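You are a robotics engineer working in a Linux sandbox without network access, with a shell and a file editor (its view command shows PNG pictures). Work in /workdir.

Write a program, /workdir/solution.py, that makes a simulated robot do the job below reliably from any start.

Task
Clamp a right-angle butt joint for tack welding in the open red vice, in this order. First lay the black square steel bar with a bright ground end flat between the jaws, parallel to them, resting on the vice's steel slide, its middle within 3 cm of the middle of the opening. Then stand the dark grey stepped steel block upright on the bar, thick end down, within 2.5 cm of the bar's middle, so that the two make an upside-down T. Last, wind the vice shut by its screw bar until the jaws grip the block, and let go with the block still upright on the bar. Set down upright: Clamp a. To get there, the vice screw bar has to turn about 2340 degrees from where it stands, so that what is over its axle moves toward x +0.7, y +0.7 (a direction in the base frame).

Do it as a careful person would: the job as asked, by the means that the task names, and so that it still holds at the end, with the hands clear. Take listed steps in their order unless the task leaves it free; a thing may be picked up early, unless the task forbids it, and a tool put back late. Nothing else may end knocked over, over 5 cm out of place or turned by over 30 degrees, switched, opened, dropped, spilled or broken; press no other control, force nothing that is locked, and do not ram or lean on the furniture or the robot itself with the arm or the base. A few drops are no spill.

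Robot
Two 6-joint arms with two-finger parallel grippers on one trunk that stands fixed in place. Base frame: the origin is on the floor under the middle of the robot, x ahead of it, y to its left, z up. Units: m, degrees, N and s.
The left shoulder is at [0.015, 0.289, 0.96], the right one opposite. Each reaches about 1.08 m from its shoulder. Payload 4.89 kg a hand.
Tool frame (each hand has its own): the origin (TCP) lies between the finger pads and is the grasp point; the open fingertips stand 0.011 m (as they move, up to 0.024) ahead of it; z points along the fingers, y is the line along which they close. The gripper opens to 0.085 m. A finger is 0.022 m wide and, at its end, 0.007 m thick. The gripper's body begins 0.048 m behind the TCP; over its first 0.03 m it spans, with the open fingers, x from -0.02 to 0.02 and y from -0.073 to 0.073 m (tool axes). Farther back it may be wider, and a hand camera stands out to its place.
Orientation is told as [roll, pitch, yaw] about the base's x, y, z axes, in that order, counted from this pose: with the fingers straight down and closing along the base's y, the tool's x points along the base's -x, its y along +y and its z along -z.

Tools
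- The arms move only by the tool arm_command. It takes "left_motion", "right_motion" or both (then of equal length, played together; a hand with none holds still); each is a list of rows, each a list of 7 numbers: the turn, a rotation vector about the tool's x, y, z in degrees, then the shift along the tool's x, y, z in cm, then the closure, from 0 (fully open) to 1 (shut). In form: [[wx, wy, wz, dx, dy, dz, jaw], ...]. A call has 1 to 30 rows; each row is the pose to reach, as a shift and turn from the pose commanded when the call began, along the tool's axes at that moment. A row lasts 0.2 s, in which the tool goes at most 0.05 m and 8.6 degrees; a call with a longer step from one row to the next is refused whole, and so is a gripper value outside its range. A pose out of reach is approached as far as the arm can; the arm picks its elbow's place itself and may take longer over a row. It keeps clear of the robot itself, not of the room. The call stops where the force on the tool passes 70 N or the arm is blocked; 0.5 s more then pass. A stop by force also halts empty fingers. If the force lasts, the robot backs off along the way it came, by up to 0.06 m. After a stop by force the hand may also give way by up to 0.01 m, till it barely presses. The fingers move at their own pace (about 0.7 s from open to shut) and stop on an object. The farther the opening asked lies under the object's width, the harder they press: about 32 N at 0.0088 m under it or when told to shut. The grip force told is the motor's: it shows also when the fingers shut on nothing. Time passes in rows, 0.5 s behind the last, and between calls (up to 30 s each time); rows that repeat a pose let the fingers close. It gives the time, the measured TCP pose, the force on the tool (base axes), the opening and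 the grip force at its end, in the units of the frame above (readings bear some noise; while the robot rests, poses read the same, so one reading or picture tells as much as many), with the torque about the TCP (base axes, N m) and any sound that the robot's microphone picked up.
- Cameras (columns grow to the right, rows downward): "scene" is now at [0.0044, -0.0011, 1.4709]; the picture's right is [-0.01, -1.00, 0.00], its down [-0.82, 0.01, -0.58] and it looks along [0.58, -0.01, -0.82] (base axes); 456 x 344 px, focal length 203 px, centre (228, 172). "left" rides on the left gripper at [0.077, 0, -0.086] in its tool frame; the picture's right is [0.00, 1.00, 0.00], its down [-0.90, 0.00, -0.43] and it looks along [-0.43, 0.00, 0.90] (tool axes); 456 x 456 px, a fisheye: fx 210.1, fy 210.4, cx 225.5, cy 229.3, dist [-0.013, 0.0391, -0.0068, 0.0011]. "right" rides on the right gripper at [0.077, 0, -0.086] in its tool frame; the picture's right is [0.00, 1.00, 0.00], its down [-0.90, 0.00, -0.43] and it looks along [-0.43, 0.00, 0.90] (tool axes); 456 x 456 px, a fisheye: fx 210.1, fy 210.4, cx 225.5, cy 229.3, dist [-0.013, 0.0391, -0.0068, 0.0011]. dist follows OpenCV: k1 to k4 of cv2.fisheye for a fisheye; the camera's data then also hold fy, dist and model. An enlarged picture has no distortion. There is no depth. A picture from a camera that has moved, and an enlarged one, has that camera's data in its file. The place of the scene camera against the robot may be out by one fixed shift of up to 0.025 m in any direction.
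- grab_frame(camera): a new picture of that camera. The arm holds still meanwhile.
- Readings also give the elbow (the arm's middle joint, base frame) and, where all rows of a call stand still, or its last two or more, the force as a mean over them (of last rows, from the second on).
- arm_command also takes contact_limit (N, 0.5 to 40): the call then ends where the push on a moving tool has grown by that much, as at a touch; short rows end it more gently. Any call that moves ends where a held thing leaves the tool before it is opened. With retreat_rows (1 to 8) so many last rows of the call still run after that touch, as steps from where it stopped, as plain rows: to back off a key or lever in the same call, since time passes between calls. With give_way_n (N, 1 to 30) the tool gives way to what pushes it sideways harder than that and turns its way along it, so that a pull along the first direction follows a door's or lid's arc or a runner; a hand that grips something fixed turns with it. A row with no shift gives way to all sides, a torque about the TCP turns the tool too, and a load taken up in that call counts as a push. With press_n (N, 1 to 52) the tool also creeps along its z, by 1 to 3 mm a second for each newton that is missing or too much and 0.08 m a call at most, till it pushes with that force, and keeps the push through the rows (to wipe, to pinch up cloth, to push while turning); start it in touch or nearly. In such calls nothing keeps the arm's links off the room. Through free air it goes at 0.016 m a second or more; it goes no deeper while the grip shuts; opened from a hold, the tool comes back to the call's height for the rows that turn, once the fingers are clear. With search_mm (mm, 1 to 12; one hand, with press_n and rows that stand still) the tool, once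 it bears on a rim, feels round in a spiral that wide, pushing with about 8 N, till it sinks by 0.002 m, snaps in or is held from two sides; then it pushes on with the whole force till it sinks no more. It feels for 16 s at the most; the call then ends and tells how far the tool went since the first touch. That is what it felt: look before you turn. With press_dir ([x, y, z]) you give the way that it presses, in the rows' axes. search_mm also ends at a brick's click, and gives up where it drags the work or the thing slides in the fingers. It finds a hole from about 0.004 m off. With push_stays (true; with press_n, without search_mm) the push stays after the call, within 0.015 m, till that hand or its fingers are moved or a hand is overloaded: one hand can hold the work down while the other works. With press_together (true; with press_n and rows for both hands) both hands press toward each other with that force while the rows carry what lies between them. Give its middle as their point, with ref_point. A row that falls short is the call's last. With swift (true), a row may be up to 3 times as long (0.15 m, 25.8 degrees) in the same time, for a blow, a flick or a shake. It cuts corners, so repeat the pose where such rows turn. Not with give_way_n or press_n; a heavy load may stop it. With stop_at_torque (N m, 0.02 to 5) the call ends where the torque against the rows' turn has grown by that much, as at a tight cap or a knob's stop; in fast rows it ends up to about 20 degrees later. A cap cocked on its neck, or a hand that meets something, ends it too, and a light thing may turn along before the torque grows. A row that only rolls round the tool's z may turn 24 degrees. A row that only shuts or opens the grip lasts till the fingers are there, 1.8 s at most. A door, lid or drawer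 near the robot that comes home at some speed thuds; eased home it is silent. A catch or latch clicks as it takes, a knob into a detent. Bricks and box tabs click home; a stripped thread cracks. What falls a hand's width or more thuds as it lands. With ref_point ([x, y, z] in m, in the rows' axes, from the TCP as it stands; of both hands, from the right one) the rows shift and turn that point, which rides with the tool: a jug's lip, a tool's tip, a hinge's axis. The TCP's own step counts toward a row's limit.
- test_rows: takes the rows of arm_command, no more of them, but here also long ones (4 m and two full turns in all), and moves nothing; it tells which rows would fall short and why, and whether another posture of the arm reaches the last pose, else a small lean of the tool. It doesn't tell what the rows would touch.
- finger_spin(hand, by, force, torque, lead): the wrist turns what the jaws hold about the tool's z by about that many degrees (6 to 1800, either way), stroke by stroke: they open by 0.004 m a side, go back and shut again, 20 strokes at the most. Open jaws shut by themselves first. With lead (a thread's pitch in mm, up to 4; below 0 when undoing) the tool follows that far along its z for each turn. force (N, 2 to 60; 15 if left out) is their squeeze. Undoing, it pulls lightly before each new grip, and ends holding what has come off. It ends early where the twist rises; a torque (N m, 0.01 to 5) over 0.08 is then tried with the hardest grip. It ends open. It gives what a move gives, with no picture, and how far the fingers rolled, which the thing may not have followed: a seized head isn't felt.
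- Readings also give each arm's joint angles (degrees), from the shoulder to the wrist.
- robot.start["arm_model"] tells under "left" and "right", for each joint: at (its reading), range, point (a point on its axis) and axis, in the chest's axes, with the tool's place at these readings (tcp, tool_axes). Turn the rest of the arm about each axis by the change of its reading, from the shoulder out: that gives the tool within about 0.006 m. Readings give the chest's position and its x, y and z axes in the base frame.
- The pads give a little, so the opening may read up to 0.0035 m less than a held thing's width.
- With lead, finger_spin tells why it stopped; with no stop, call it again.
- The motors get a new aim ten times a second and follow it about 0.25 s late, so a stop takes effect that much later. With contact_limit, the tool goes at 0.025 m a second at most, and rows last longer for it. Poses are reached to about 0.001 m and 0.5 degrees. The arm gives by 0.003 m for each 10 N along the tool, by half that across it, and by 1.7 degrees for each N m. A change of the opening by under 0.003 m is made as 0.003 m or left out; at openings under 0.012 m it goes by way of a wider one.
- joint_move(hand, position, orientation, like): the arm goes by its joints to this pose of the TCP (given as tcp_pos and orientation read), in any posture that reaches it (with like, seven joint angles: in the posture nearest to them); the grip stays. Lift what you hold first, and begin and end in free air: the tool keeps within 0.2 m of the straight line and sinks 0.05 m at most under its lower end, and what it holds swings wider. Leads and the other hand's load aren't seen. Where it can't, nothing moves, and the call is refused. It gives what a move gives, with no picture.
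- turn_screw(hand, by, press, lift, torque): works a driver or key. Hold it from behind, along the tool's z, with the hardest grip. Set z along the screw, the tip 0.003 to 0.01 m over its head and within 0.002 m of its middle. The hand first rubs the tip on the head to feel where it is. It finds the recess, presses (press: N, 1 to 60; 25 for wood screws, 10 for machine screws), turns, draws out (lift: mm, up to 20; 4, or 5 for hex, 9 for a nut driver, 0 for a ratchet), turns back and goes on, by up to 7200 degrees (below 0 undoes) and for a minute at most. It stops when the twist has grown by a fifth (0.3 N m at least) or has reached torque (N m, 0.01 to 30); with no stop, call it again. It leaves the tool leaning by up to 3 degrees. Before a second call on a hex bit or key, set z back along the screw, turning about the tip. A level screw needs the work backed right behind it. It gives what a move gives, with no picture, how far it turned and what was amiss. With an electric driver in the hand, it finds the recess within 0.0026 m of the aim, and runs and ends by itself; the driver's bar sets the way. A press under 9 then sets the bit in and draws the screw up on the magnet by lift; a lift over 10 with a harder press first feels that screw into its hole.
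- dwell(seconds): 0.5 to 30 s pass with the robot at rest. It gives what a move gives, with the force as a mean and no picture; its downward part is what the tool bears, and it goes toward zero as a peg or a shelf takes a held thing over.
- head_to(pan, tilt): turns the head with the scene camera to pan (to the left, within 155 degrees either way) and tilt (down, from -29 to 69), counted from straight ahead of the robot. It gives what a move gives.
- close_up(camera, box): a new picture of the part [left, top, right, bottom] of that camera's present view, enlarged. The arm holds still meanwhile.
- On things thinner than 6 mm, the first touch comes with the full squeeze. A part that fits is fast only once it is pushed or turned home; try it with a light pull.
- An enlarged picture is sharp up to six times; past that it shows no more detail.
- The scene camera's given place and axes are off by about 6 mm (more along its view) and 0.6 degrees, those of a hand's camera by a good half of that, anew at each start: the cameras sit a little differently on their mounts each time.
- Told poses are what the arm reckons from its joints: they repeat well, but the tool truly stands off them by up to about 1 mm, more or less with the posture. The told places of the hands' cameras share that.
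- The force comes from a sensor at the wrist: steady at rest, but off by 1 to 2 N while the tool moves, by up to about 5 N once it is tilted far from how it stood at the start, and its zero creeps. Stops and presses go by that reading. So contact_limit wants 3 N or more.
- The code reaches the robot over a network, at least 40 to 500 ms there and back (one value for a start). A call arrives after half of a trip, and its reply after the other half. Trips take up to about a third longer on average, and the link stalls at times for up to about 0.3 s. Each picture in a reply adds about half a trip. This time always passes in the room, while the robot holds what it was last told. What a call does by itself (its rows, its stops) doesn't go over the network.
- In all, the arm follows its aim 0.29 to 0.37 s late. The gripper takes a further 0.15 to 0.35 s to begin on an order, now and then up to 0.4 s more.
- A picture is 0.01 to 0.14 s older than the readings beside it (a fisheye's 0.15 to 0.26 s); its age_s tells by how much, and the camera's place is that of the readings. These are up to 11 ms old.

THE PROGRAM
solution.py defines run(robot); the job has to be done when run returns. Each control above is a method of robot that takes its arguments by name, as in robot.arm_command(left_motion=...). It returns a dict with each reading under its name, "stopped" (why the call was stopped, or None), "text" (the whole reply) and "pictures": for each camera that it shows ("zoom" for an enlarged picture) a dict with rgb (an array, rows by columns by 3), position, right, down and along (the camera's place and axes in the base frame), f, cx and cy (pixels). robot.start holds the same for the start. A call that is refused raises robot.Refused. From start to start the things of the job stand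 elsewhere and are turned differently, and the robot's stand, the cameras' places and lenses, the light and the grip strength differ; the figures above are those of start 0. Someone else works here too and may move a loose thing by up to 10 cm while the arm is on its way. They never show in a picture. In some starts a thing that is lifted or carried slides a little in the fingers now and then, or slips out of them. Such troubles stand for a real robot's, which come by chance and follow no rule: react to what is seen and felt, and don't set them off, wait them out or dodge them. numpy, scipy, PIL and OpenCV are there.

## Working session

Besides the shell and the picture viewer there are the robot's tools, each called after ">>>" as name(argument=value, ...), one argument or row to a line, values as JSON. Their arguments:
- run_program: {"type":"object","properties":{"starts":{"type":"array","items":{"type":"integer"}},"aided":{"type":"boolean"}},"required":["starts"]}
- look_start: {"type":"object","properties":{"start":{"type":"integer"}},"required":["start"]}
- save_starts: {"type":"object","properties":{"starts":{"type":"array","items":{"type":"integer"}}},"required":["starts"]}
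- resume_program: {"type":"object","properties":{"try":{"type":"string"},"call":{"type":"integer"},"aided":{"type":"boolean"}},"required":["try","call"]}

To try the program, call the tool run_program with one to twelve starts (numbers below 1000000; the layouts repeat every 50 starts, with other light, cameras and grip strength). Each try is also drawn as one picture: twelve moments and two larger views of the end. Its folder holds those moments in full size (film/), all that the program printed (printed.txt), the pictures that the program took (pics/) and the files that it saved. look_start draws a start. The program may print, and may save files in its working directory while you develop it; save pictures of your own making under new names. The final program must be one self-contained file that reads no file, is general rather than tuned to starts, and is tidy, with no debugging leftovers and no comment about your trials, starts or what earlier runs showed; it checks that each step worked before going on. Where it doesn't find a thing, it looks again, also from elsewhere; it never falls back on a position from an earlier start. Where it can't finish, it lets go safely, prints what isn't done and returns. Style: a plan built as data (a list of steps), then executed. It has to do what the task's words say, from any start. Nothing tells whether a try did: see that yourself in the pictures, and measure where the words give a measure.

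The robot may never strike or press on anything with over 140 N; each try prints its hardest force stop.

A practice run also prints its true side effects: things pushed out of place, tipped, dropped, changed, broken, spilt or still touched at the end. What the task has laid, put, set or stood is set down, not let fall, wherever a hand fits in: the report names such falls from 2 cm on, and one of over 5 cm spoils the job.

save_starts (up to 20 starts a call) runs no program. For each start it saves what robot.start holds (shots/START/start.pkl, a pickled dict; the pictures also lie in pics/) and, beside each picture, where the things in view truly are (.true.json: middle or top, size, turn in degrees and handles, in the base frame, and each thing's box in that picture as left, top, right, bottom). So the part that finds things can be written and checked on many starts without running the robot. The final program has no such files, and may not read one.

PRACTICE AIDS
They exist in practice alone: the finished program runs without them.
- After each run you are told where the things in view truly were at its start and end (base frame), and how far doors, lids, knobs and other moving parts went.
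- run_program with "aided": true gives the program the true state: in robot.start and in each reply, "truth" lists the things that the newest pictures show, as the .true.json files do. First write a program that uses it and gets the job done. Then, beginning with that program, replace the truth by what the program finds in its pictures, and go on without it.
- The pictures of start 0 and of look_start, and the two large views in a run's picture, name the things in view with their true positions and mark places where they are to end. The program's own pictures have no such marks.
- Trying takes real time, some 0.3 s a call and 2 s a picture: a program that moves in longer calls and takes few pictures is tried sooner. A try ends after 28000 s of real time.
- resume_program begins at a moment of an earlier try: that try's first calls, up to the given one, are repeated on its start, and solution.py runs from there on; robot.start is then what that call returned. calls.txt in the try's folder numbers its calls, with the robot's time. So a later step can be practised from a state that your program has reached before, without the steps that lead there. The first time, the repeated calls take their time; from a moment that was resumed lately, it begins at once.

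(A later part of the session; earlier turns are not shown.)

```bash
cd /workdir; cat src/p3_vision.py
```

```text
# --------------------------------------------------------------------------- pictures

class Picture:
    """An enlarged (distortion-free) picture with its camera."""

    def __init__(self, shot, camera):
        self.camera = camera
        self.rgb = cv2.GaussianBlur(shot["rgb"].astype(np.float32), (0, 0), 0.8)
        self.told = make_pose(shot["position"], np.column_stack([shot["right"], shot["down"], shot["along"]]))
        self.eye = self.told
        self.focal, self.centre = shot["f"], np.array([shot["cx"], shot["cy"]]) - 0.5

    def project(self, points):
        local = apply(inverse(self.eye), points)
        return self.centre + self.focal * local[..., :2] / np.maximum(local[..., 2:], 1e-3)

    def rays(self, pixels):
        flat = (pixels - self.centre) / self.focal
        rays = np.column_stack([flat, np.ones(len(flat))]) @ self.eye[:3, :3].T
        return rays / np.linalg.norm(rays, axis=1, keepdims=True)

    def shows(self, pixels):
        """Whether pixels lie in the picture and are not covered by the camera's own open fingers."""
        inside = np.all((pixels >= 2) & (pixels <= np.array(self.rgb.shape[1::-1]) - 3), axis=-1)
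        if self.camera == "scene":
            return inside
        u, v = np.moveaxis((pixels - self.centre) / self.focal, -1, 0)
        return inside & (v < 0.6) & ((v < 0.12) | (np.abs(u) < 0.27))


def sample(image, pixels):
    """The image's values at pixels given as an array of rows by columns by 2."""
    return cv2.remap(image, pixels.astype(np.float32), None, cv2.INTER_LINEAR, borderMode=cv2.BORDER_REPLICATE)


def first_hits(picture, pixels, bodies):
    """For each pixel, the number of the solid that it shows (-1 for none) and that solid's shade."""
    rays = picture.rays(pixels)
    runs, shades = [np.full(len(rays), 9.0)], [GREY]
    for solids, pose in bodies:
        origin, local = (inverse(pose) @ picture.eye)[:3, 3], rays @ pose[:3, :3]
        runs += [solid.distances(origin, local) for solid in solids]
        shades += [solid.shade for solid in solids]
    nearest = np.argmin(runs, axis=0)
    return nearest - 1, np.array(shades)[nearest]


def outline(picture, bodies, backdrop):
    """The visible rim points of the bodies where the shade changes.

    Gives for each its body, its place on that body, its pixel, the outward normal in the picture
    and the step in shade from outside to inside.
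    """
    found = []
    for number, (index, solid) in enumerate((i, s) for i, body in enumerate(bodies) for s in body.solids):
        pose = bodies[index].pose
        point, along, first, second = np.moveaxis(solid.edges, 1, 0)
        sight = (inverse(pose) @ picture.eye)[:3, 3] - point
        rim = np.sum(first * sight, axis=1) * np.sum(second * sight, axis=1) < 0
        point, along, outward = point[rim], along[rim], (first + second)[rim]
        pixel, ahead, outside = picture.project(apply(pose, [point, point + MM * along, point + MM * outward]))
        normal = (ahead - pixel) @ [[0, 1], [-1, 0]]
        normal *= (np.sign(np.sum(normal * (outside - pixel), axis=1)) / np.linalg.norm(normal, axis=1))[:, None]
        found.append(np.column_stack([np.full((len(point), 2), (index, number)), point, pixel, normal]))
    found = np.vstack(found)
    found = found[picture.shows(found[:, 5:7])]
    pixel, normal = found[:, 5:7], found[:, 7:9]
    solid, inner = first_hits(picture, pixel - 2 * normal, [*bodies, *backdrop])
    _, outer = first_hits(picture, pixel + 2 * normal, [*bodies, *backdrop])
    keep = (solid == found[:, 1]) & np.any(inner != outer, axis=1)
    return found[keep, 0].astype(int), found[keep, 2:5], pixel[keep], normal[keep], np.sign(inner - outer)[keep]


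def find_edges(picture, pixel, normal, step, reach):
    """How far along its normal each rim point finds its edge in the picture; NaN where it finds none."""
    offsets = np.arange(-reach - 2.5, reach + 2.6, 0.5)
    red, green, _ = np.moveaxis(sample(picture.rgb, pixel[:, None] + offsets[:, None] * normal[:, None]), -1, 0)
    by_red = step[:, :1] != 0
    cue = np.where(by_red, step[:, :1] * (red - green), step[:, 1:] * (red + green))
    fall = cue[:, :-4] - cue[:, 4:]
    level = (red + green)[:, :-4] + (red + green)[:, 4:] + 20
    offsets, rows = offsets[2:-2], np.arange(len(pixel))
    peak = (fall[:, 1:-1] >= fall[:, :-2]) & (fall[:, 1:-1] > fall[:, 2:])
    merit = peak * (fall / level)[:, 1:-1] * np.exp(-0.5 * (offsets[1:-1] / reach) ** 2)
    best = merit.argmax(axis=1) + 1
    before, at, after = fall[rows, best - 1], fall[rows, best], fall[rows, best + 1]
    offset = offsets[best] + 0.25 * (before - after) / np.minimum(before - 2 * at + after, -1e-6)
    return np.where(merit.max(axis=1) > 0.04, offset, np.nan)


def track(pictures, model, guess, spread, backdrop, reaches):
    """Fit a model's parameters so that its outline lies on the edges in the pictures.

    model(parameters) gives the bodies, and may move the pictures' eyes. The search for edges
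    narrows through the reaches (mm). Gives the parameters and the share of the outline found.
    """
    guess, spread = np.array(guess, float), np.array(spread, float)
    values = guess.copy()
    for reach in reaches:
        bodies, matches, sought = model(values), [], 0
        for picture in pictures:
            owner, point, pixel, normal, step = outline(picture, bodies, backdrop)
            if len(owner):
                scale = MM * picture.focal / np.linalg.norm(bodies[0].pose[:3, 3] - picture.eye[:3, 3])
                offset = find_edges(picture, pixel, normal, step, max(2, round(reach * scale)))
                hit = np.isfinite(offset)
                edge = pixel[hit] + offset[hit, None] * normal[hit]
                matches.append((picture, owner[hit], point[hit], edge, normal[hit] / max(scale, 1.0)))
                sought += len(owner)
        if not matches:
            return guess, 0.0

        def misfit(values):
            poses = np.array([body.pose for body in model(values)])
            return np.concatenate([
                np.sum((picture.project(apply(poses[owner], point[:, None])[:, 0]) - edge) * normal, axis=1)
                for picture, owner, point, edge, normal in matches])

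        for _ in range(3):
            error = misfit(values)
            slopes = np.column_stack([(misfit(values + nudge) - error) / 0.01 for nudge in np.diag(0.01 * spread)])
            weighed = slopes.T * 0.2 / (1 + (error / (0.3 * reach)) ** 2)
            values = values - spread * np.linalg.solve(weighed @ slopes + np.eye(len(values)),
                                                       weighed @ error + (values - guess) / spread)
    return values, np.sum(np.exp(-0.5 * (misfit(values) / 1.2) ** 2)) / sought


def silhouette(picture, bodies):
    mask = np.zeros(picture.rgb.shape[:2], np.uint8)
    for solids, pose in bodies:
        for solid in solids:
            corners = np.clip(picture.project(apply(pose, solid.corners)), -5000, 5000)
            cv2.fillConvexPoly(mask, cv2.convexHull(corners.round().astype(np.int32)), 1)
    return mask


def middle_of(mask):
    return np.argwhere(mask).mean(axis=0)[::-1]


def meet_level(picture, pixel, height):
    """Where a pixel's ray meets a level plane."""
    ray, eye = picture.rays(np.array([pixel]))[0], picture.eye[:3, 3]
    return eye + ray * (height - eye[2]) / min(ray[2], -0.1)


# --------------------------------------------------------------------------- finding the vice

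def red_patch(picture, distance):
    """The mask of the largest group of red pixels, if it can be the vice seen from about that distance."""
    red, green, blue = np.moveaxis(picture.rgb, -1, 0)
    mask = ((red > 1.6 * green + 8) & (red > 1.5 * blue + 8) & (green < 1.5 * blue + 8)).astype(np.uint8)
    scale = picture.focal / distance
    groups, count = ndimage.label(cv2.dilate(mask, np.ones((int(0.07 * scale),) * 2, np.uint8)))
    areas = np.bincount(groups[mask > 0], minlength=count + 1)
    return (groups == areas.argmax()) & (mask > 0) if areas.max() > (0.06 * scale) ** 2 else None


def rough_vice(picture, mask, middle):
    """The vice's pose from its red patch in a picture from above, given about where the middle of its red is."""
    fits = []
    for yaw in range(0, 360, 5):
        vice = Vice(shift(*middle) @ turn(z=yaw) @ shift(z=0.05), 0.06)
        for _ in range(2):
            drawn = silhouette(picture, [Body([s for s in solids if s.shade == RED], pose)
                                         for solids, pose in vice.jaws()]) > 0
            if drawn.any():
                there, here = (meet_level(picture, middle_of(m), middle[2]) for m in (mask, drawn))
                vice = Vice(shift(*(there - here)) @ vice.pose, vice.gap)
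        fits.append((np.sum(drawn & mask) / np.sum(drawn | mask), yaw, vice))
    tries = [fit_vice([picture], vice, {}, (20, 20, 12, 12, 8, 5, 3)) for *_, vice in sorted(fits)[-4:]]
    return max(tries, key=lambda result: result[2])


def fit_vice(pictures, vice, mounts, reaches):
    """Refine the vice's pose and gap, and with them how the named cameras sit on their mounts."""
    def unpack(values):
        moved = {camera: shift(*row[:3]) @ turn(*row[3:]) for camera, row in zip(mounts, values[5:].reshape(-1, 6))}
        return Vice(vice.at(*values[:3]) @ turn(z=values[3]), values[4]), moved

    def model(values):
        found, moved = unpack(values)
        for picture in pictures:
            if picture.camera in moved:
                picture.eye = picture.told @ moved[picture.camera]
        return found.jaws()

    values, support = track(pictures, model, [0, 0, 0, 0, vice.gap] + [0] * 6 * len(mounts),
                            [0.02, 0.02, 0.02, 5, 0.02] + ([3 * MM] * 3 + [0.3] * 3) * len(mounts), [], reaches)
    return *unpack(values), support


def fit_gap(pictures, vice, backdrop):
    """The gap between the jaws of a vice whose place is known."""
    fits = [track(pictures, lambda values: [Body(MOVING_JAW, vice.at(-values[0]))], [gap], [0.02],
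                  [Body(FIXED_JAW, vice.pose), *backdrop], (6, 3, 2)) for gap in np.arange(0.025, 0.085, 0.01)]
    values, support = max(fits, key=lambda fit: fit[1])
    return values[0], support


# --------------------------------------------------------------------------- finding the parts

def fit_part(pictures, part, pose, backdrop, reaches=(12, 6, 3, 2), loose=False):
    """Refine a part's pose on the level that it rests on or, if loose, in all directions."""
    def moved(values):
        x, y, yaw, z, roll, pitch = np.pad(values, (0, 6 - len(values)))
        return shift(*pose[:3, 3] + (x, y, z)) @ turn(roll, pitch, yaw) @ make_pose((0, 0, 0), pose[:3, :3])

    spread = [0.015, 0.015, 10, 3 * MM, 3, 3][:6 if loose else 3]
    values, support = track(pictures, lambda values: [Body(part.solids, moved(values))],
                            np.zeros(len(spread)), spread, backdrop, reaches)
    return moved(values), support


def bar_markings(picture, pose):
    """The spots of scale on the bar's top side, scaled so that the product of two such is their likeness."""
    points = apply(pose, lattice(np.arange(-44, 37, 0.5), np.arange(-11, 11.1, 0.5), [16])[:, :, 0] * MM)
    patch = np.log(sample(picture.rgb, picture.project(points))[..., 0] + 5)
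    spots = ndimage.gaussian_filter(patch, 2.5) - ndimage.gaussian_filter(patch, (20, 2.5))
    return spots.ravel() / np.linalg.norm(spots)


def bench_mask(picture, vice):
    """Where a picture shows the bare bench, whose colour is taken from around the vice."""
    red, green, blue = np.moveaxis(cv2.GaussianBlur(picture.rgb, (0, 0), 0.8), -1, 0)
    light = (red + green) / 2
    tan, plain = light - blue, red - green < 0.3 * light
    spots = lattice(np.arange(0, 0.3, 0.01), np.arange(-0.1, 0.6, 0.01), [BENCH_Z]).reshape(-1, 3)
    pixels = picture.project(apply(vice.pose, spots))
    probe = tuple(pixels[picture.shows(pixels)].round().astype(int).T[::-1])
    usual_light, usual_tan = (np.percentile(image[probe][plain[probe]], 60) for image in (light, tan))
    mask = plain & (light > 0.4 * usual_light) & (tan > 0.42 * usual_tan) & (tan / usual_tan < 2 * light / usual_light)
    return large_patches(ndimage.binary_opening(mask, np.ones((3, 3))), 600).astype(np.uint8)


def large_patches(mask, area):
    patches, _ = ndimage.label(mask)
    return mask & (np.bincount(patches.ravel())[patches] > area)


class Survey:
    """What stands on the bench. Space counts as free where a camera sees the bench through it."""

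    CELL = 4 * MM
    LOW = np.arange(4, 101, 8) * MM
    HIGH = np.arange(115, 191, 15) * MM

    def __init__(self, pictures, vice, known):
        self.pictures, self.vice = pictures, vice
        self.xs, self.ys = np.arange(-0.04, 0.52, self.CELL), np.arange(-0.2, 0.68, self.CELL)
        self.masks = [bench_mask(picture, vice) for picture in pictures]
        bare = ndimage.binary_opening(~self.carve(self.masks, [0.0])[..., 0], np.ones((3, 3)))
        self.on_bench = (self.xs[:, None] > BENCH_EDGE_X) & (self.ys > self.ys[bare.any(axis=0)].min())
        self.poses = known | self.find([part for part in (BAR, BLOCK) if part.name not in known])
        self.clutter = self.find_clutter()

    def cells(self, heights):
        return lattice(self.xs, self.ys, BENCH_Z + np.array(heights))

    def carve(self, masks, heights):
        """For the cells at these heights over the bench, whether they may be filled."""
        points = apply(self.vice.pose, self.cells(heights).reshape(len(self.xs), -1, 3))
        free = [cv2.remap(mask, picture.project(points).astype(np.float32), None, cv2.INTER_NEAREST)
                for picture, mask in zip(self.pictures, masks)]
        return ~np.any(free, axis=0).reshape(len(self.xs), len(self.ys), -1)

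    def guesses(self, part, rest, layers):
        """Poses in one rest where the filled cells have the part's shape, with free space around."""
        span = np.arange(-17, 18) * self.CELL
        stencil, yaws, scores = lattice(span, span, self.LOW).reshape(-1, 3), range(0, 360, 15), []
        for yaw in yaws:
            points = apply(inverse(turn(z=yaw) @ resting(part, rest)), stencil)
            inside = holds(part.solids, points)
            around = holds(part.solids, points, 14 * MM) & ~holds(part.solids, points, 3 * MM)
            kernels = np.moveaxis((inside / inside.sum() - around / around.sum()).reshape(len(span), len(span), -1), 2, 0)
            scores.append(sum(cv2.filter2D(layer, -1, kernel) for layer, kernel in zip(layers, kernels) if kernel.any()))
        scores = np.array(scores)
        peaks = np.argwhere((scores == ndimage.maximum_filter(scores, (3, 15, 15), mode="wrap")) & (scores > 0.45))
        return [self.vice.at(self.xs[i], self.ys[j], BENCH_Z) @ turn(z=yaws[k]) @ resting(part, rest)
                for k, i, j in sorted(peaks, key=lambda peak: -scores[tuple(peak)])[:8]]

    def find(self, parts):
        """The poses of those of the parts that are seen on the bench, by name."""
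        filled = self.carve(self.masks, self.LOW) & self.on_bench[..., None]
        filled &= ~holds(FIXED_JAW, self.cells(self.LOW), 2 * MM)
        layers = [np.ascontiguousarray(layer, np.float32) for layer in np.moveaxis(filled, 2, 0)]
        fits = [(*fit_part(self.pictures, part, pose, self.vice.with_bench(), (8, 4, 2)), part)
                for part in parts for rest in part.rests for pose in self.guesses(part, rest, layers)]
        poses = {}
        for pose, support, part in sorted(fits, key=lambda fit: -fit[1]):
            taken = any(np.linalg.norm(pose[:2, 3] - other[:2, 3]) < 0.025 for other in poses.values())
            if support > 0.6 and part.name not in poses and not taken:
                poses[part.name] = fit_part(self.pictures, part, pose, self.vice.with_bench(), (4, 2))[0]
        return poses

    def bodies(self, but=None):
        return [Body(part.solids, self.poses[part.name])
                for part in (BAR, BLOCK) if part.name in self.poses and part is not but]

    def find_clutter(self):
        """Points for all else on the bench: tall things with room for their knobs, and the footprints of low ones."""
        known = [*self.vice.jaws(), *self.bodies()]
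        masks = [mask | cv2.dilate(silhouette(picture, known), np.ones((9, 9), np.uint8))
                 for picture, mask in zip(self.pictures, self.masks)]
        filled = self.carve(masks, [*self.LOW, *self.HIGH])
        low = large_patches(filled[..., 0] & ndimage.binary_erosion(self.on_bench, iterations=3), 40)
        tall = ndimage.binary_dilation(low & filled.all(axis=2), iterations=4)
        points = [self.cells([0.0, 0.02, 0.04])[low], self.cells(np.arange(0, 0.33, 8 * MM))[tall]]
        return apply(self.vice.pose, np.vstack([cloud.reshape(-1, 3) for cloud in points]))

    def obstacles(self, but):
        """A tree of points on everything that a hand or a load has to keep clear of."""
        sweep = Body(SCREW_BAR_SWEEP, self.vice.at(-self.vice.gap))
        return cKDTree(np.vstack([self.clutter, *map(fill, [*self.vice.jaws(), sweep, *self.bodies(but)])]))
```

```bash
cd /workdir; cat src/p4_arm.py src/p5_plan.py
```

```text
# --------------------------------------------------------------------------- the arms

OPEN, SHUT = 0.085, 0.0


def hand_pose(position, yaw, lean=0.0):
    """The tool at a position, facing along yaw, its fingers leaning that way from straight down."""
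    return shift(*position) @ turn(z=yaw) @ turn(y=-lean) @ DOWN


def split(poses):
    """Tool poses as position, lean (a rotation vector) and roll; blending these never winds up the wrist."""
    fingers = poses[:, :3, 2]
    lean = np.cross((0, 0, -1), fingers) / np.sinc(np.arccos(np.clip(-fingers[:, 2:], -1, 1)) / np.pi)
    level = Rotation.from_rotvec(-lean).as_matrix() @ poses[:, :3, :3]
    return np.column_stack([poses[:, :3, 3], lean, np.arctan2(-level[:, 1, 0], -level[:, 0, 0])])


def join(values):
    poses = np.tile(DOWN, (len(values), 1, 1))
    turned = Rotation.from_rotvec(values[:, 3:6]) * Rotation.from_rotvec(values[:, 6:] * (0, 0, 1))
    poses[:, :3, :3], poses[:, :3, 3] = turned.as_matrix() @ DOWN[:3, :3], values[:, :3]
    return poses


def line(start, goal, step, degrees=7.0):
    """Poses from start (left out) to goal, no farther apart than a step and so many degrees."""
    first, last = split(np.array([start, goal]))
    way = last - first
    angle = np.degrees(np.linalg.norm(way[3:6]) + abs(way[6]))
    count = int(max(np.linalg.norm(way[:3]) / step, angle / degrees)) + 1
    return list(join(first + np.arange(1, count + 1)[:, None] / count * way))


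class Linkage:
    """An arm's kinematics, worked for many postures at once."""

    def __init__(self, start, side):
        model = start["arm_model"][side]
        chest = make_pose(start["chest position"], np.transpose(start["chest axes"]))
        self.joints = np.flatnonzero(np.any(model["axis"], axis=1))
        self.zero = np.array(model["at"])[self.joints]
        self.low, self.high = (np.array(model["range"])[self.joints] + (12, -12)).T
        self.points = apply(chest, model["point"])[self.joints]
        self.axes = np.array(model["axis"])[self.joints] @ chest[:3, :3].T
        self.tool = chest @ make_pose(model["tcp"], np.transpose(model["tool_axes"]))

    def forward(self, angles):
        """The tool's poses, and a point on each joint's axis with that axis."""
        pose, points, axes = np.tile(np.eye(4), (len(angles), 1, 1)), [], []
        for point, axis, angle in zip(self.points, self.axes, (angles - self.zero).T):
            points.append(apply(pose, [point])[:, 0])
            axes.append(pose[:, :3, :3] @ axis)
            step = np.tile(np.eye(4), (len(angles), 1, 1))
            step[:, :3, :3] = Rotation.from_rotvec(angle[:, None] * axis, degrees=True).as_matrix()
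            step[:, :3, 3] = point - step[:, :3, :3] @ point
            pose = pose @ step
        return pose @ self.tool, np.stack(points, axis=1), np.stack(axes, axis=1)

    def solve(self, goals, angles):
        """Joint angles for the goals, sought from nearby ones, and whether each goal is met."""
        for _ in range(8):
            tool, points, axes = self.forward(angles)
            twist = Rotation.from_matrix(goals[:, :3, :3] @ np.swapaxes(tool[:, :3, :3], 1, 2)).as_rotvec()
            error = np.column_stack([goals[:, :3, 3] - tool[:, :3, 3], 0.3 * twist])
            rates = np.concatenate([np.cross(axes, tool[:, None, :3, 3] - points), 0.3 * axes], axis=2)
            change = np.linalg.solve(rates @ np.swapaxes(rates, 1, 2) + 2e-4 * np.eye(6), rates @ error[..., None])
            angles = np.clip(angles + np.clip(np.degrees(change[..., 0]), -25, 25), self.low, self.high)
        return angles, np.linalg.norm(error, axis=1) < MM


class Arm:
    """One arm with its gripper and camera, moved by poses in the base frame."""

    def __init__(self, robot, side):
        self.robot, self.side = robot, side
        self.linkage = Linkage(robot.start, side)
        self.opening = OPEN
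        self.note(robot.start)
        self.lens = robot.start["pictures"][side]
        self.camera = inverse(self.pose) @ Picture(self.lens, side).told
        self.mount = np.eye(4)  # where the camera truly sits, from where it is told to sit

    def note(self, reply):
        told = {key[len(self.side) + 1:]: value for key, value in reply.items() if key.startswith(self.side + "_")}
        axes = Rotation.from_euler("xyz", told["orientation"], degrees=True).as_matrix() @ DOWN[:3, :3]
        self.pose = make_pose(told["tcp_pos"], axes)
        self.force, self.width = np.array(told["force"]), told["gripper_width"]
        self.angles = np.array(told["joint angles"])[self.linkage.joints]

    def motion(self, poses):
        steps = inverse(self.pose) @ np.array(poses)
        rows = np.column_stack([Rotation.from_matrix(steps[:, :3, :3]).as_rotvec(degrees=True),
                                100 * steps[:, :3, 3], np.full(len(steps), 1 - self.opening / OPEN)])
        return {self.side + "_motion": rows.tolist()}

    def reaches(self, route):
        """Whether the robot finds the whole route within reach and clear of itself."""
        poses = [pose for start, goal in zip([self.pose, *route], route) for pose in line(start, goal, 1.0, 90.0)]
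        return "every row is in reach" in self.robot.test_rows(**self.motion(poses))["text"]

    def play(self, poses, **options):
        """Run through the poses. Tells whether a touch that was asked for ended the motion."""
        for first in range(0, len(poses), 30):
            reply = self.robot.arm_command(**self.motion(poses[first:first + 30]), **options)
            self.note(reply)
            if reply["stopped"]:
                if "as much as was asked" in reply["stopped"]:
                    return True
                raise Trouble(reply["stopped"])
        return False

    def follow(self, way, step):
        """Go through the poses of a way; each is repeated, so that no corner is cut."""
        self.play([pose for start, goal in zip([self.pose, *way], way) for pose in (*line(start, goal, step), goal)][:-1])
        if way and np.linalg.norm(self.pose[:3, 3] - way[-1][:3, 3]) > 0.01:
            raise Trouble(f"the {self.side} hand fell short of its goal")

    def move(self, goal, step=0.04):
        self.follow([goal], step)

    def feel(self, goal, limit, step=0.004):
        """Go slowly toward the goal; tells whether the hand met something on the way."""
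        return self.play(line(self.pose, goal, step, 2.0), contact_limit=limit)

    def grip(self, opening):
        self.opening = opening
        self.play([self.pose])

    def holds(self):
        return self.opening == SHUT and self.width > 0.025

    def look(self, target, degrees):
        """An enlarged picture that spans so many degrees to each side of a point."""
        self.note(self.robot.dwell(seconds=0.5))
        x, y, z = apply(inverse(self.pose @ self.camera), [target])[0]
        middle = np.array([self.lens["cx"], self.lens["cy"]]) + self.lens["f"] * np.arctan2((x, y), z)
        half = self.lens["f"] * np.radians(degrees)
        frame = np.clip([*(middle - half), *(middle + half)], 0, len(self.lens["rgb"]) - 1)
        reply = self.robot.close_up(camera=self.side, box=[int(value) for value in frame])
        picture = Picture(reply["pictures"]["zoom"], self.side)
        picture.eye = picture.told @ self.mount
        return picture


# --------------------------------------------------------------------------- planning how to move a part

LOW_CARRY, DRAG = 0.03, 0.005  # a load's height over the bench, when lifted and when dragged
SAG = {"bar": 0.012, "block": 0.045}  # how far a part may slide down in the fingers and still be held
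ROOMY = 0.012  # clearance beyond this counts for no more
LEANS = (0, 8, -8, 16, -16, 25, -25, 35, -35, 45, -45, 53, -53, 60, -60)

# A hold's frame lies in the part, with y along the line of closing. The fingertips go past its origin by depth,
# opened by slack more than the width. They may lean about that line up to steepest, and are tilted across it.
Hold = namedtuple("Hold", "frame width depth steepest cost slack tilt drags", defaults=(0.016, 0, False))
VICE_HOLDS = {
    "bar": [Hold(np.eye(4), 0.033, depth * MM, 8, cost, 0.007) for depth, cost in ((-4.5, 0), (-9, 60))],
    "block": [Hold(shift(z=-9 * MM), 0.036, depth * MM, 35, cost) for depth, cost in ((0, 0), (-7, 10))]}
BENCH_HOLDS = {
    "bar": [Hold(turn(x=roll) @ shift(x * MM), 0.033, depth * MM, 60, abs(x) + 2 * abs(tilt) - depth, 0.016, tilt, x != 0)
            for roll in (0, 90) for x in (0, -18, 18, -34, 34) for depth, tilt in ((6, 0), (-5, 0), (3, 14), (3, -14))]
    + VICE_HOLDS["bar"][1:],
    "block": [Hold(shift(z=-9 * MM) @ turn(z=yaw), width, depth * MM, 60, cost)
              for yaw, width, depth, cost in ((0, 0.036, 7, 0), (0, 0.036, -7, 25), (90, 0.0305, 7, 5))]}

# A grip is the tool's pose in the part's frame; the stations are the part's poses on its way, the goal last.
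Transfer = namedtuple("Transfer", "cost arm hold grip stations")


def tip_reach(opening):
    """How far the fingertips stand ahead of the TCP."""
    return 0.0242 - 0.0132 * (opening / OPEN) ** 3


@lru_cache
def hand_spheres(opening):
    """Spheres (x, y, z, radius) in the tool frame that cover the gripper and its camera."""
    half, tip = opening / 2 / MM, tip_reach(opening) / MM
    side = [(x, half + 5, tip - back, 5.5) for x in (-6, 6) for back in (5, 15, 25, 35)]
    side += [(x, half + 19, tip - 50, 10) for x in (-7, 7)]
    side += [(0, half + 26, tip - 75, 17), (0, 52, tip - 100, 19), (80, 30, -108, 22), (80, 10, -108, 22)]
    body = [(0, 0, -back, 40) for back in (90, 130, 170)]
    return MM * np.array(side + [(x, -y, z, radius) for x, y, z, radius in side] + body)


def lean_of(poses):
    return np.degrees(np.arccos(np.clip(-poses[..., 2, 2], -1, 1)))


def at_height(pose, height):
    return shift(z=height - pose[2, 3]) @ pose


def approach(grasp):
    """The tool's poses on its way in to a grasp: above it, then the two from which it looks at the part."""
    far, near = grasp @ shift(z=-0.1), grasp @ shift(z=-0.05)
    return [shift(-0.06, 0, 0.1) @ far, far, near]


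class Planner:
    """Chooses arm, grip and way for a part, within the arms' reach and clear of all that was surveyed."""

    def __init__(self, arms, survey, part):
        self.arms, self.vice, self.part = arms, survey.vice, part
        self.pose, self.obstacles = survey.poses[part.name], survey.obstacles(but=part)
        self.bench = self.vice.pose[2, 3] + BENCH_Z

    def clearance(self, arm, angles, spheres):
        """How far the spheres in the tool frame (a load's first), the forearm and the wrist keep from obstacles."""
        tool, joints, _ = arm.linkage.forward(angles)
        forearm = np.linspace(joints[:, 2], joints[:, 3], 5, axis=1)
        middles = np.concatenate([apply(tool, spheres[..., :3]), forearm, joints[:, 4:]], axis=1)
        radii = np.pad(spheres[..., 3], ((0, 0), (0, 7)), constant_values=0.068)
        gaps = self.obstacles.query(middles, distance_upper_bound=0.11)[0] - radii
        lowest = (middles[..., 2] - radii)[:, -len(hand_spheres(OPEN)) - 7:].min(axis=1)
        return np.where(lowest > self.bench + 2 * MM, gaps.min(axis=1), -1)

    def room(self, arm, routes):
        """What each route, a list of (tool pose, spheres, margin), leaves to spare; negative if it fails.

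        A leg that begins inside its margin need only come no closer than it begins.
        """
        room, angles = np.full(len(routes), ROOMY), np.tile(arm.angles, (len(routes), 1))
        here = split(np.tile(arm.pose, (len(routes), 1, 1)))
        for legs in zip(*routes):
            goals, spheres, margins = map(np.array, zip(*legs))
            margins = np.minimum(margins, np.maximum(self.clearance(arm, angles, spheres) - 2 * MM, -0.008))
            way = split(goals) - here
            steps = int(max(np.linalg.norm(way[:, :3], axis=1).max() / 0.025, np.abs(way[:, 3:]).max() / 0.2)) + 1
            for _ in range(steps):
                here, live = here + way / steps, room >= 0
                if live.any():
                    angles[live], met = arm.linkage.solve(join(here[live]), angles[live])
                    spare = self.clearance(arm, angles[live], spheres[live]) - margins[live]
                    room[live] = np.where(met, np.minimum(room[live], spare), -1)
        return room

    def way_in(self, hold, grip):
        grasp, wide = self.pose @ grip, hand_spheres(OPEN)
        narrow = hand_spheres(hold.width + hold.slack)
        return [*zip(approach(grasp), [wide] * 3, (0.02, 0.01, 0.003)), (grasp, narrow, MM)]

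    def way_on(self, hold, grip, stations):
        """The legs from lift-off to the goal; the last millimetres are left to the sense of touch."""
        axis = np.eye(3)[self.part.half.argmax()] * (self.part.half.max() - 0.013)
        load = np.column_stack([apply(inverse(grip), np.linspace(-axis, axis, 5)), np.full(5, 0.021)])
        spheres = np.vstack([load, hand_spheres(hold.width)])
        margins = [0.0] + [0.012] * (len(stations) - 2) + [-0.012]
        return [(station @ grip, spheres, margin) for station, margin in zip(stations, margins)]

    def grips(self, holds):
        """The (cost, arm, hold, grip) with which a hand can take the part."""
        grips, found = [], []
        for hold in holds:
            frame = self.pose @ hold.frame
            for yaw, lean in product(heading(frame[:3, 1]) + np.array([90, -90]), LEANS):
                if abs(frame[2, 1]) < 0.3 and abs(lean) <= hold.steepest:
                    grasp = shift(*frame[:3, 3]) @ turn(z=yaw) @ turn(x=hold.tilt) @ hand_pose((0, 0, 0), 0, lean)
                    grips.append((hold, inverse(self.pose) @ grasp @ shift(z=hold.depth - tip_reach(hold.width))))
        for arm in self.arms:
            rooms = self.room(arm, [self.way_in(*grip) for grip in grips])
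            found += [(hold.cost + lean_of(self.pose @ grip) - 3 * room / MM, arm, hold, grip)
                      for (hold, grip), room in zip(grips, rooms) if room >= 0]
        return sorted(found, key=lambda entry: entry[0])[:40]

    def choose(self, holds, ways):
        """The cheapest transfer that is clear, or None. ways(hold) lists the (cost, stations) to pick from."""
        options = []
        for cost, arm, hold, grip in self.grips(holds):
            costs, stations = zip(*ways(hold))
            places = np.array([way[-1] for way in stations]) @ grip
            rolls = split(places)[:, 6] - split((self.pose @ grip)[None])[0, 6]
            costs = cost + np.array(costs) + 0.5 * lean_of(places) + 4 * np.abs(rolls)
            fit = (lean_of(places) < hold.steepest + 3) & (np.abs(places[:, 2, 1]) < 0.3)
            options += [Transfer(costs[i], arm, hold, grip, stations[i]) for i in np.argsort(costs) if fit[i]][:40]
        options.sort(key=lambda option: option.cost)
        for first in range(0, len(options), 100):
            passed = []
            for arm in self.arms:
                batch = [option for option in options[first:first + 100] if option.arm is arm]
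                routes = [self.way_in(*option[2:4]) + self.way_on(*option[2:]) for option in batch]
                passed += [entry for entry, room in zip(zip(batch, routes), self.room(arm, routes)) if room >= 0]
            for option, route in sorted(passed, key=lambda entry: entry[0].cost)[:10]:
                if option.arm.reaches([pose for pose, *_ in route]):
                    return option
        return None

    def free_spots(self, radius):
        """Places on the bench, away from its edge, with so much room around and in reach from straight above."""
        grid = lattice(np.arange(0.09, 0.3, 0.03), np.arange(0, 0.5, 0.03), [BENCH_Z])
        spots = apply(self.vice.pose, grid.reshape(-1, 3))
        reach = np.min([np.linalg.norm((spots - arm.linkage.points[0])[:, :2], axis=1) for arm in self.arms], axis=0)
        return spots[(self.obstacles.query(spots + (0, 0, 0.02))[0] > radius) & (reach < 0.86)]

    def into_vice(self, goals):
        """A transfer that keeps a bearing surface close under the part, in case it should slip.

        It goes low over the bench, rises beside the vice and comes to the gap along the vice's middle.
        """
        low = self.pose[2, 3] + LOW_CARRY
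        high = self.vice.pose[2, 3] + self.part.half[2] + SAG[self.part.name] + 0.01

        def stations(via, goal):
            anvil = make_pose(self.vice.at(0.05)[:3, 3], goal[:3, :3])
            return [at_height(self.pose, low), at_height(via, low),
                    *(at_height(pose, high) for pose in (via, anvil, goal)), goal]

        if np.linalg.norm((self.pose - goals[0])[:2, 3]) < 0.06:
            ways = [(0, [at_height(self.pose, max(low, goal[2, 3] + 0.02)), shift(z=0.02) @ goal, goal]) for goal in goals]
        else:
            spots = self.free_spots(0.065)
            costs = (100 * np.linalg.norm((spots - goals[0][:3, 3])[:, :2], axis=1)
                     + 40 * np.linalg.norm((spots - self.pose[:3, 3])[:, :2], axis=1))
            ways = [(70, stations(self.pose, goal)) for goal in goals]
            ways += [(costs[i], stations(make_pose(spots[i], goal[:3, :3]), goal))
                     for i in np.argsort(costs)[:16:2] for goal in goals]
        return self.choose(VICE_HOLDS[self.part.name], lambda hold: ways)

    def aside(self, rest):
        """A transfer to a free place on the bench, where the part then lies in that rest."""
        spots = self.free_spots(0.085)
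        lengths = np.linalg.norm((spots - self.pose[:3, 3])[:, :2], axis=1)
        level = max(self.pose[2, 3], self.bench + resting(self.part, rest)[2, 3])
        lifted, dragged = [], []
        for i in [i for i in np.argsort(lengths) if lengths[i] > 0.05][:30:3]:
            for yaw in heading(self.pose[:3, 1]) + np.arange(0, 360, 45):
                goal = shift(*spots[i]) @ turn(z=yaw) @ resting(self.part, rest)
                for ways, cost, lift in ((lifted, 0, LOW_CARRY), (lifted, 25, 0.11), (dragged, 0, DRAG)):
                    stations = [at_height(self.pose, level + lift), at_height(goal, level + lift), goal]
                    ways.append((cost + 50 * lengths[i], stations))
        return lifted and self.choose(BENCH_HOLDS[self.part.name], lambda hold: dragged if hold.drags else lifted)
```

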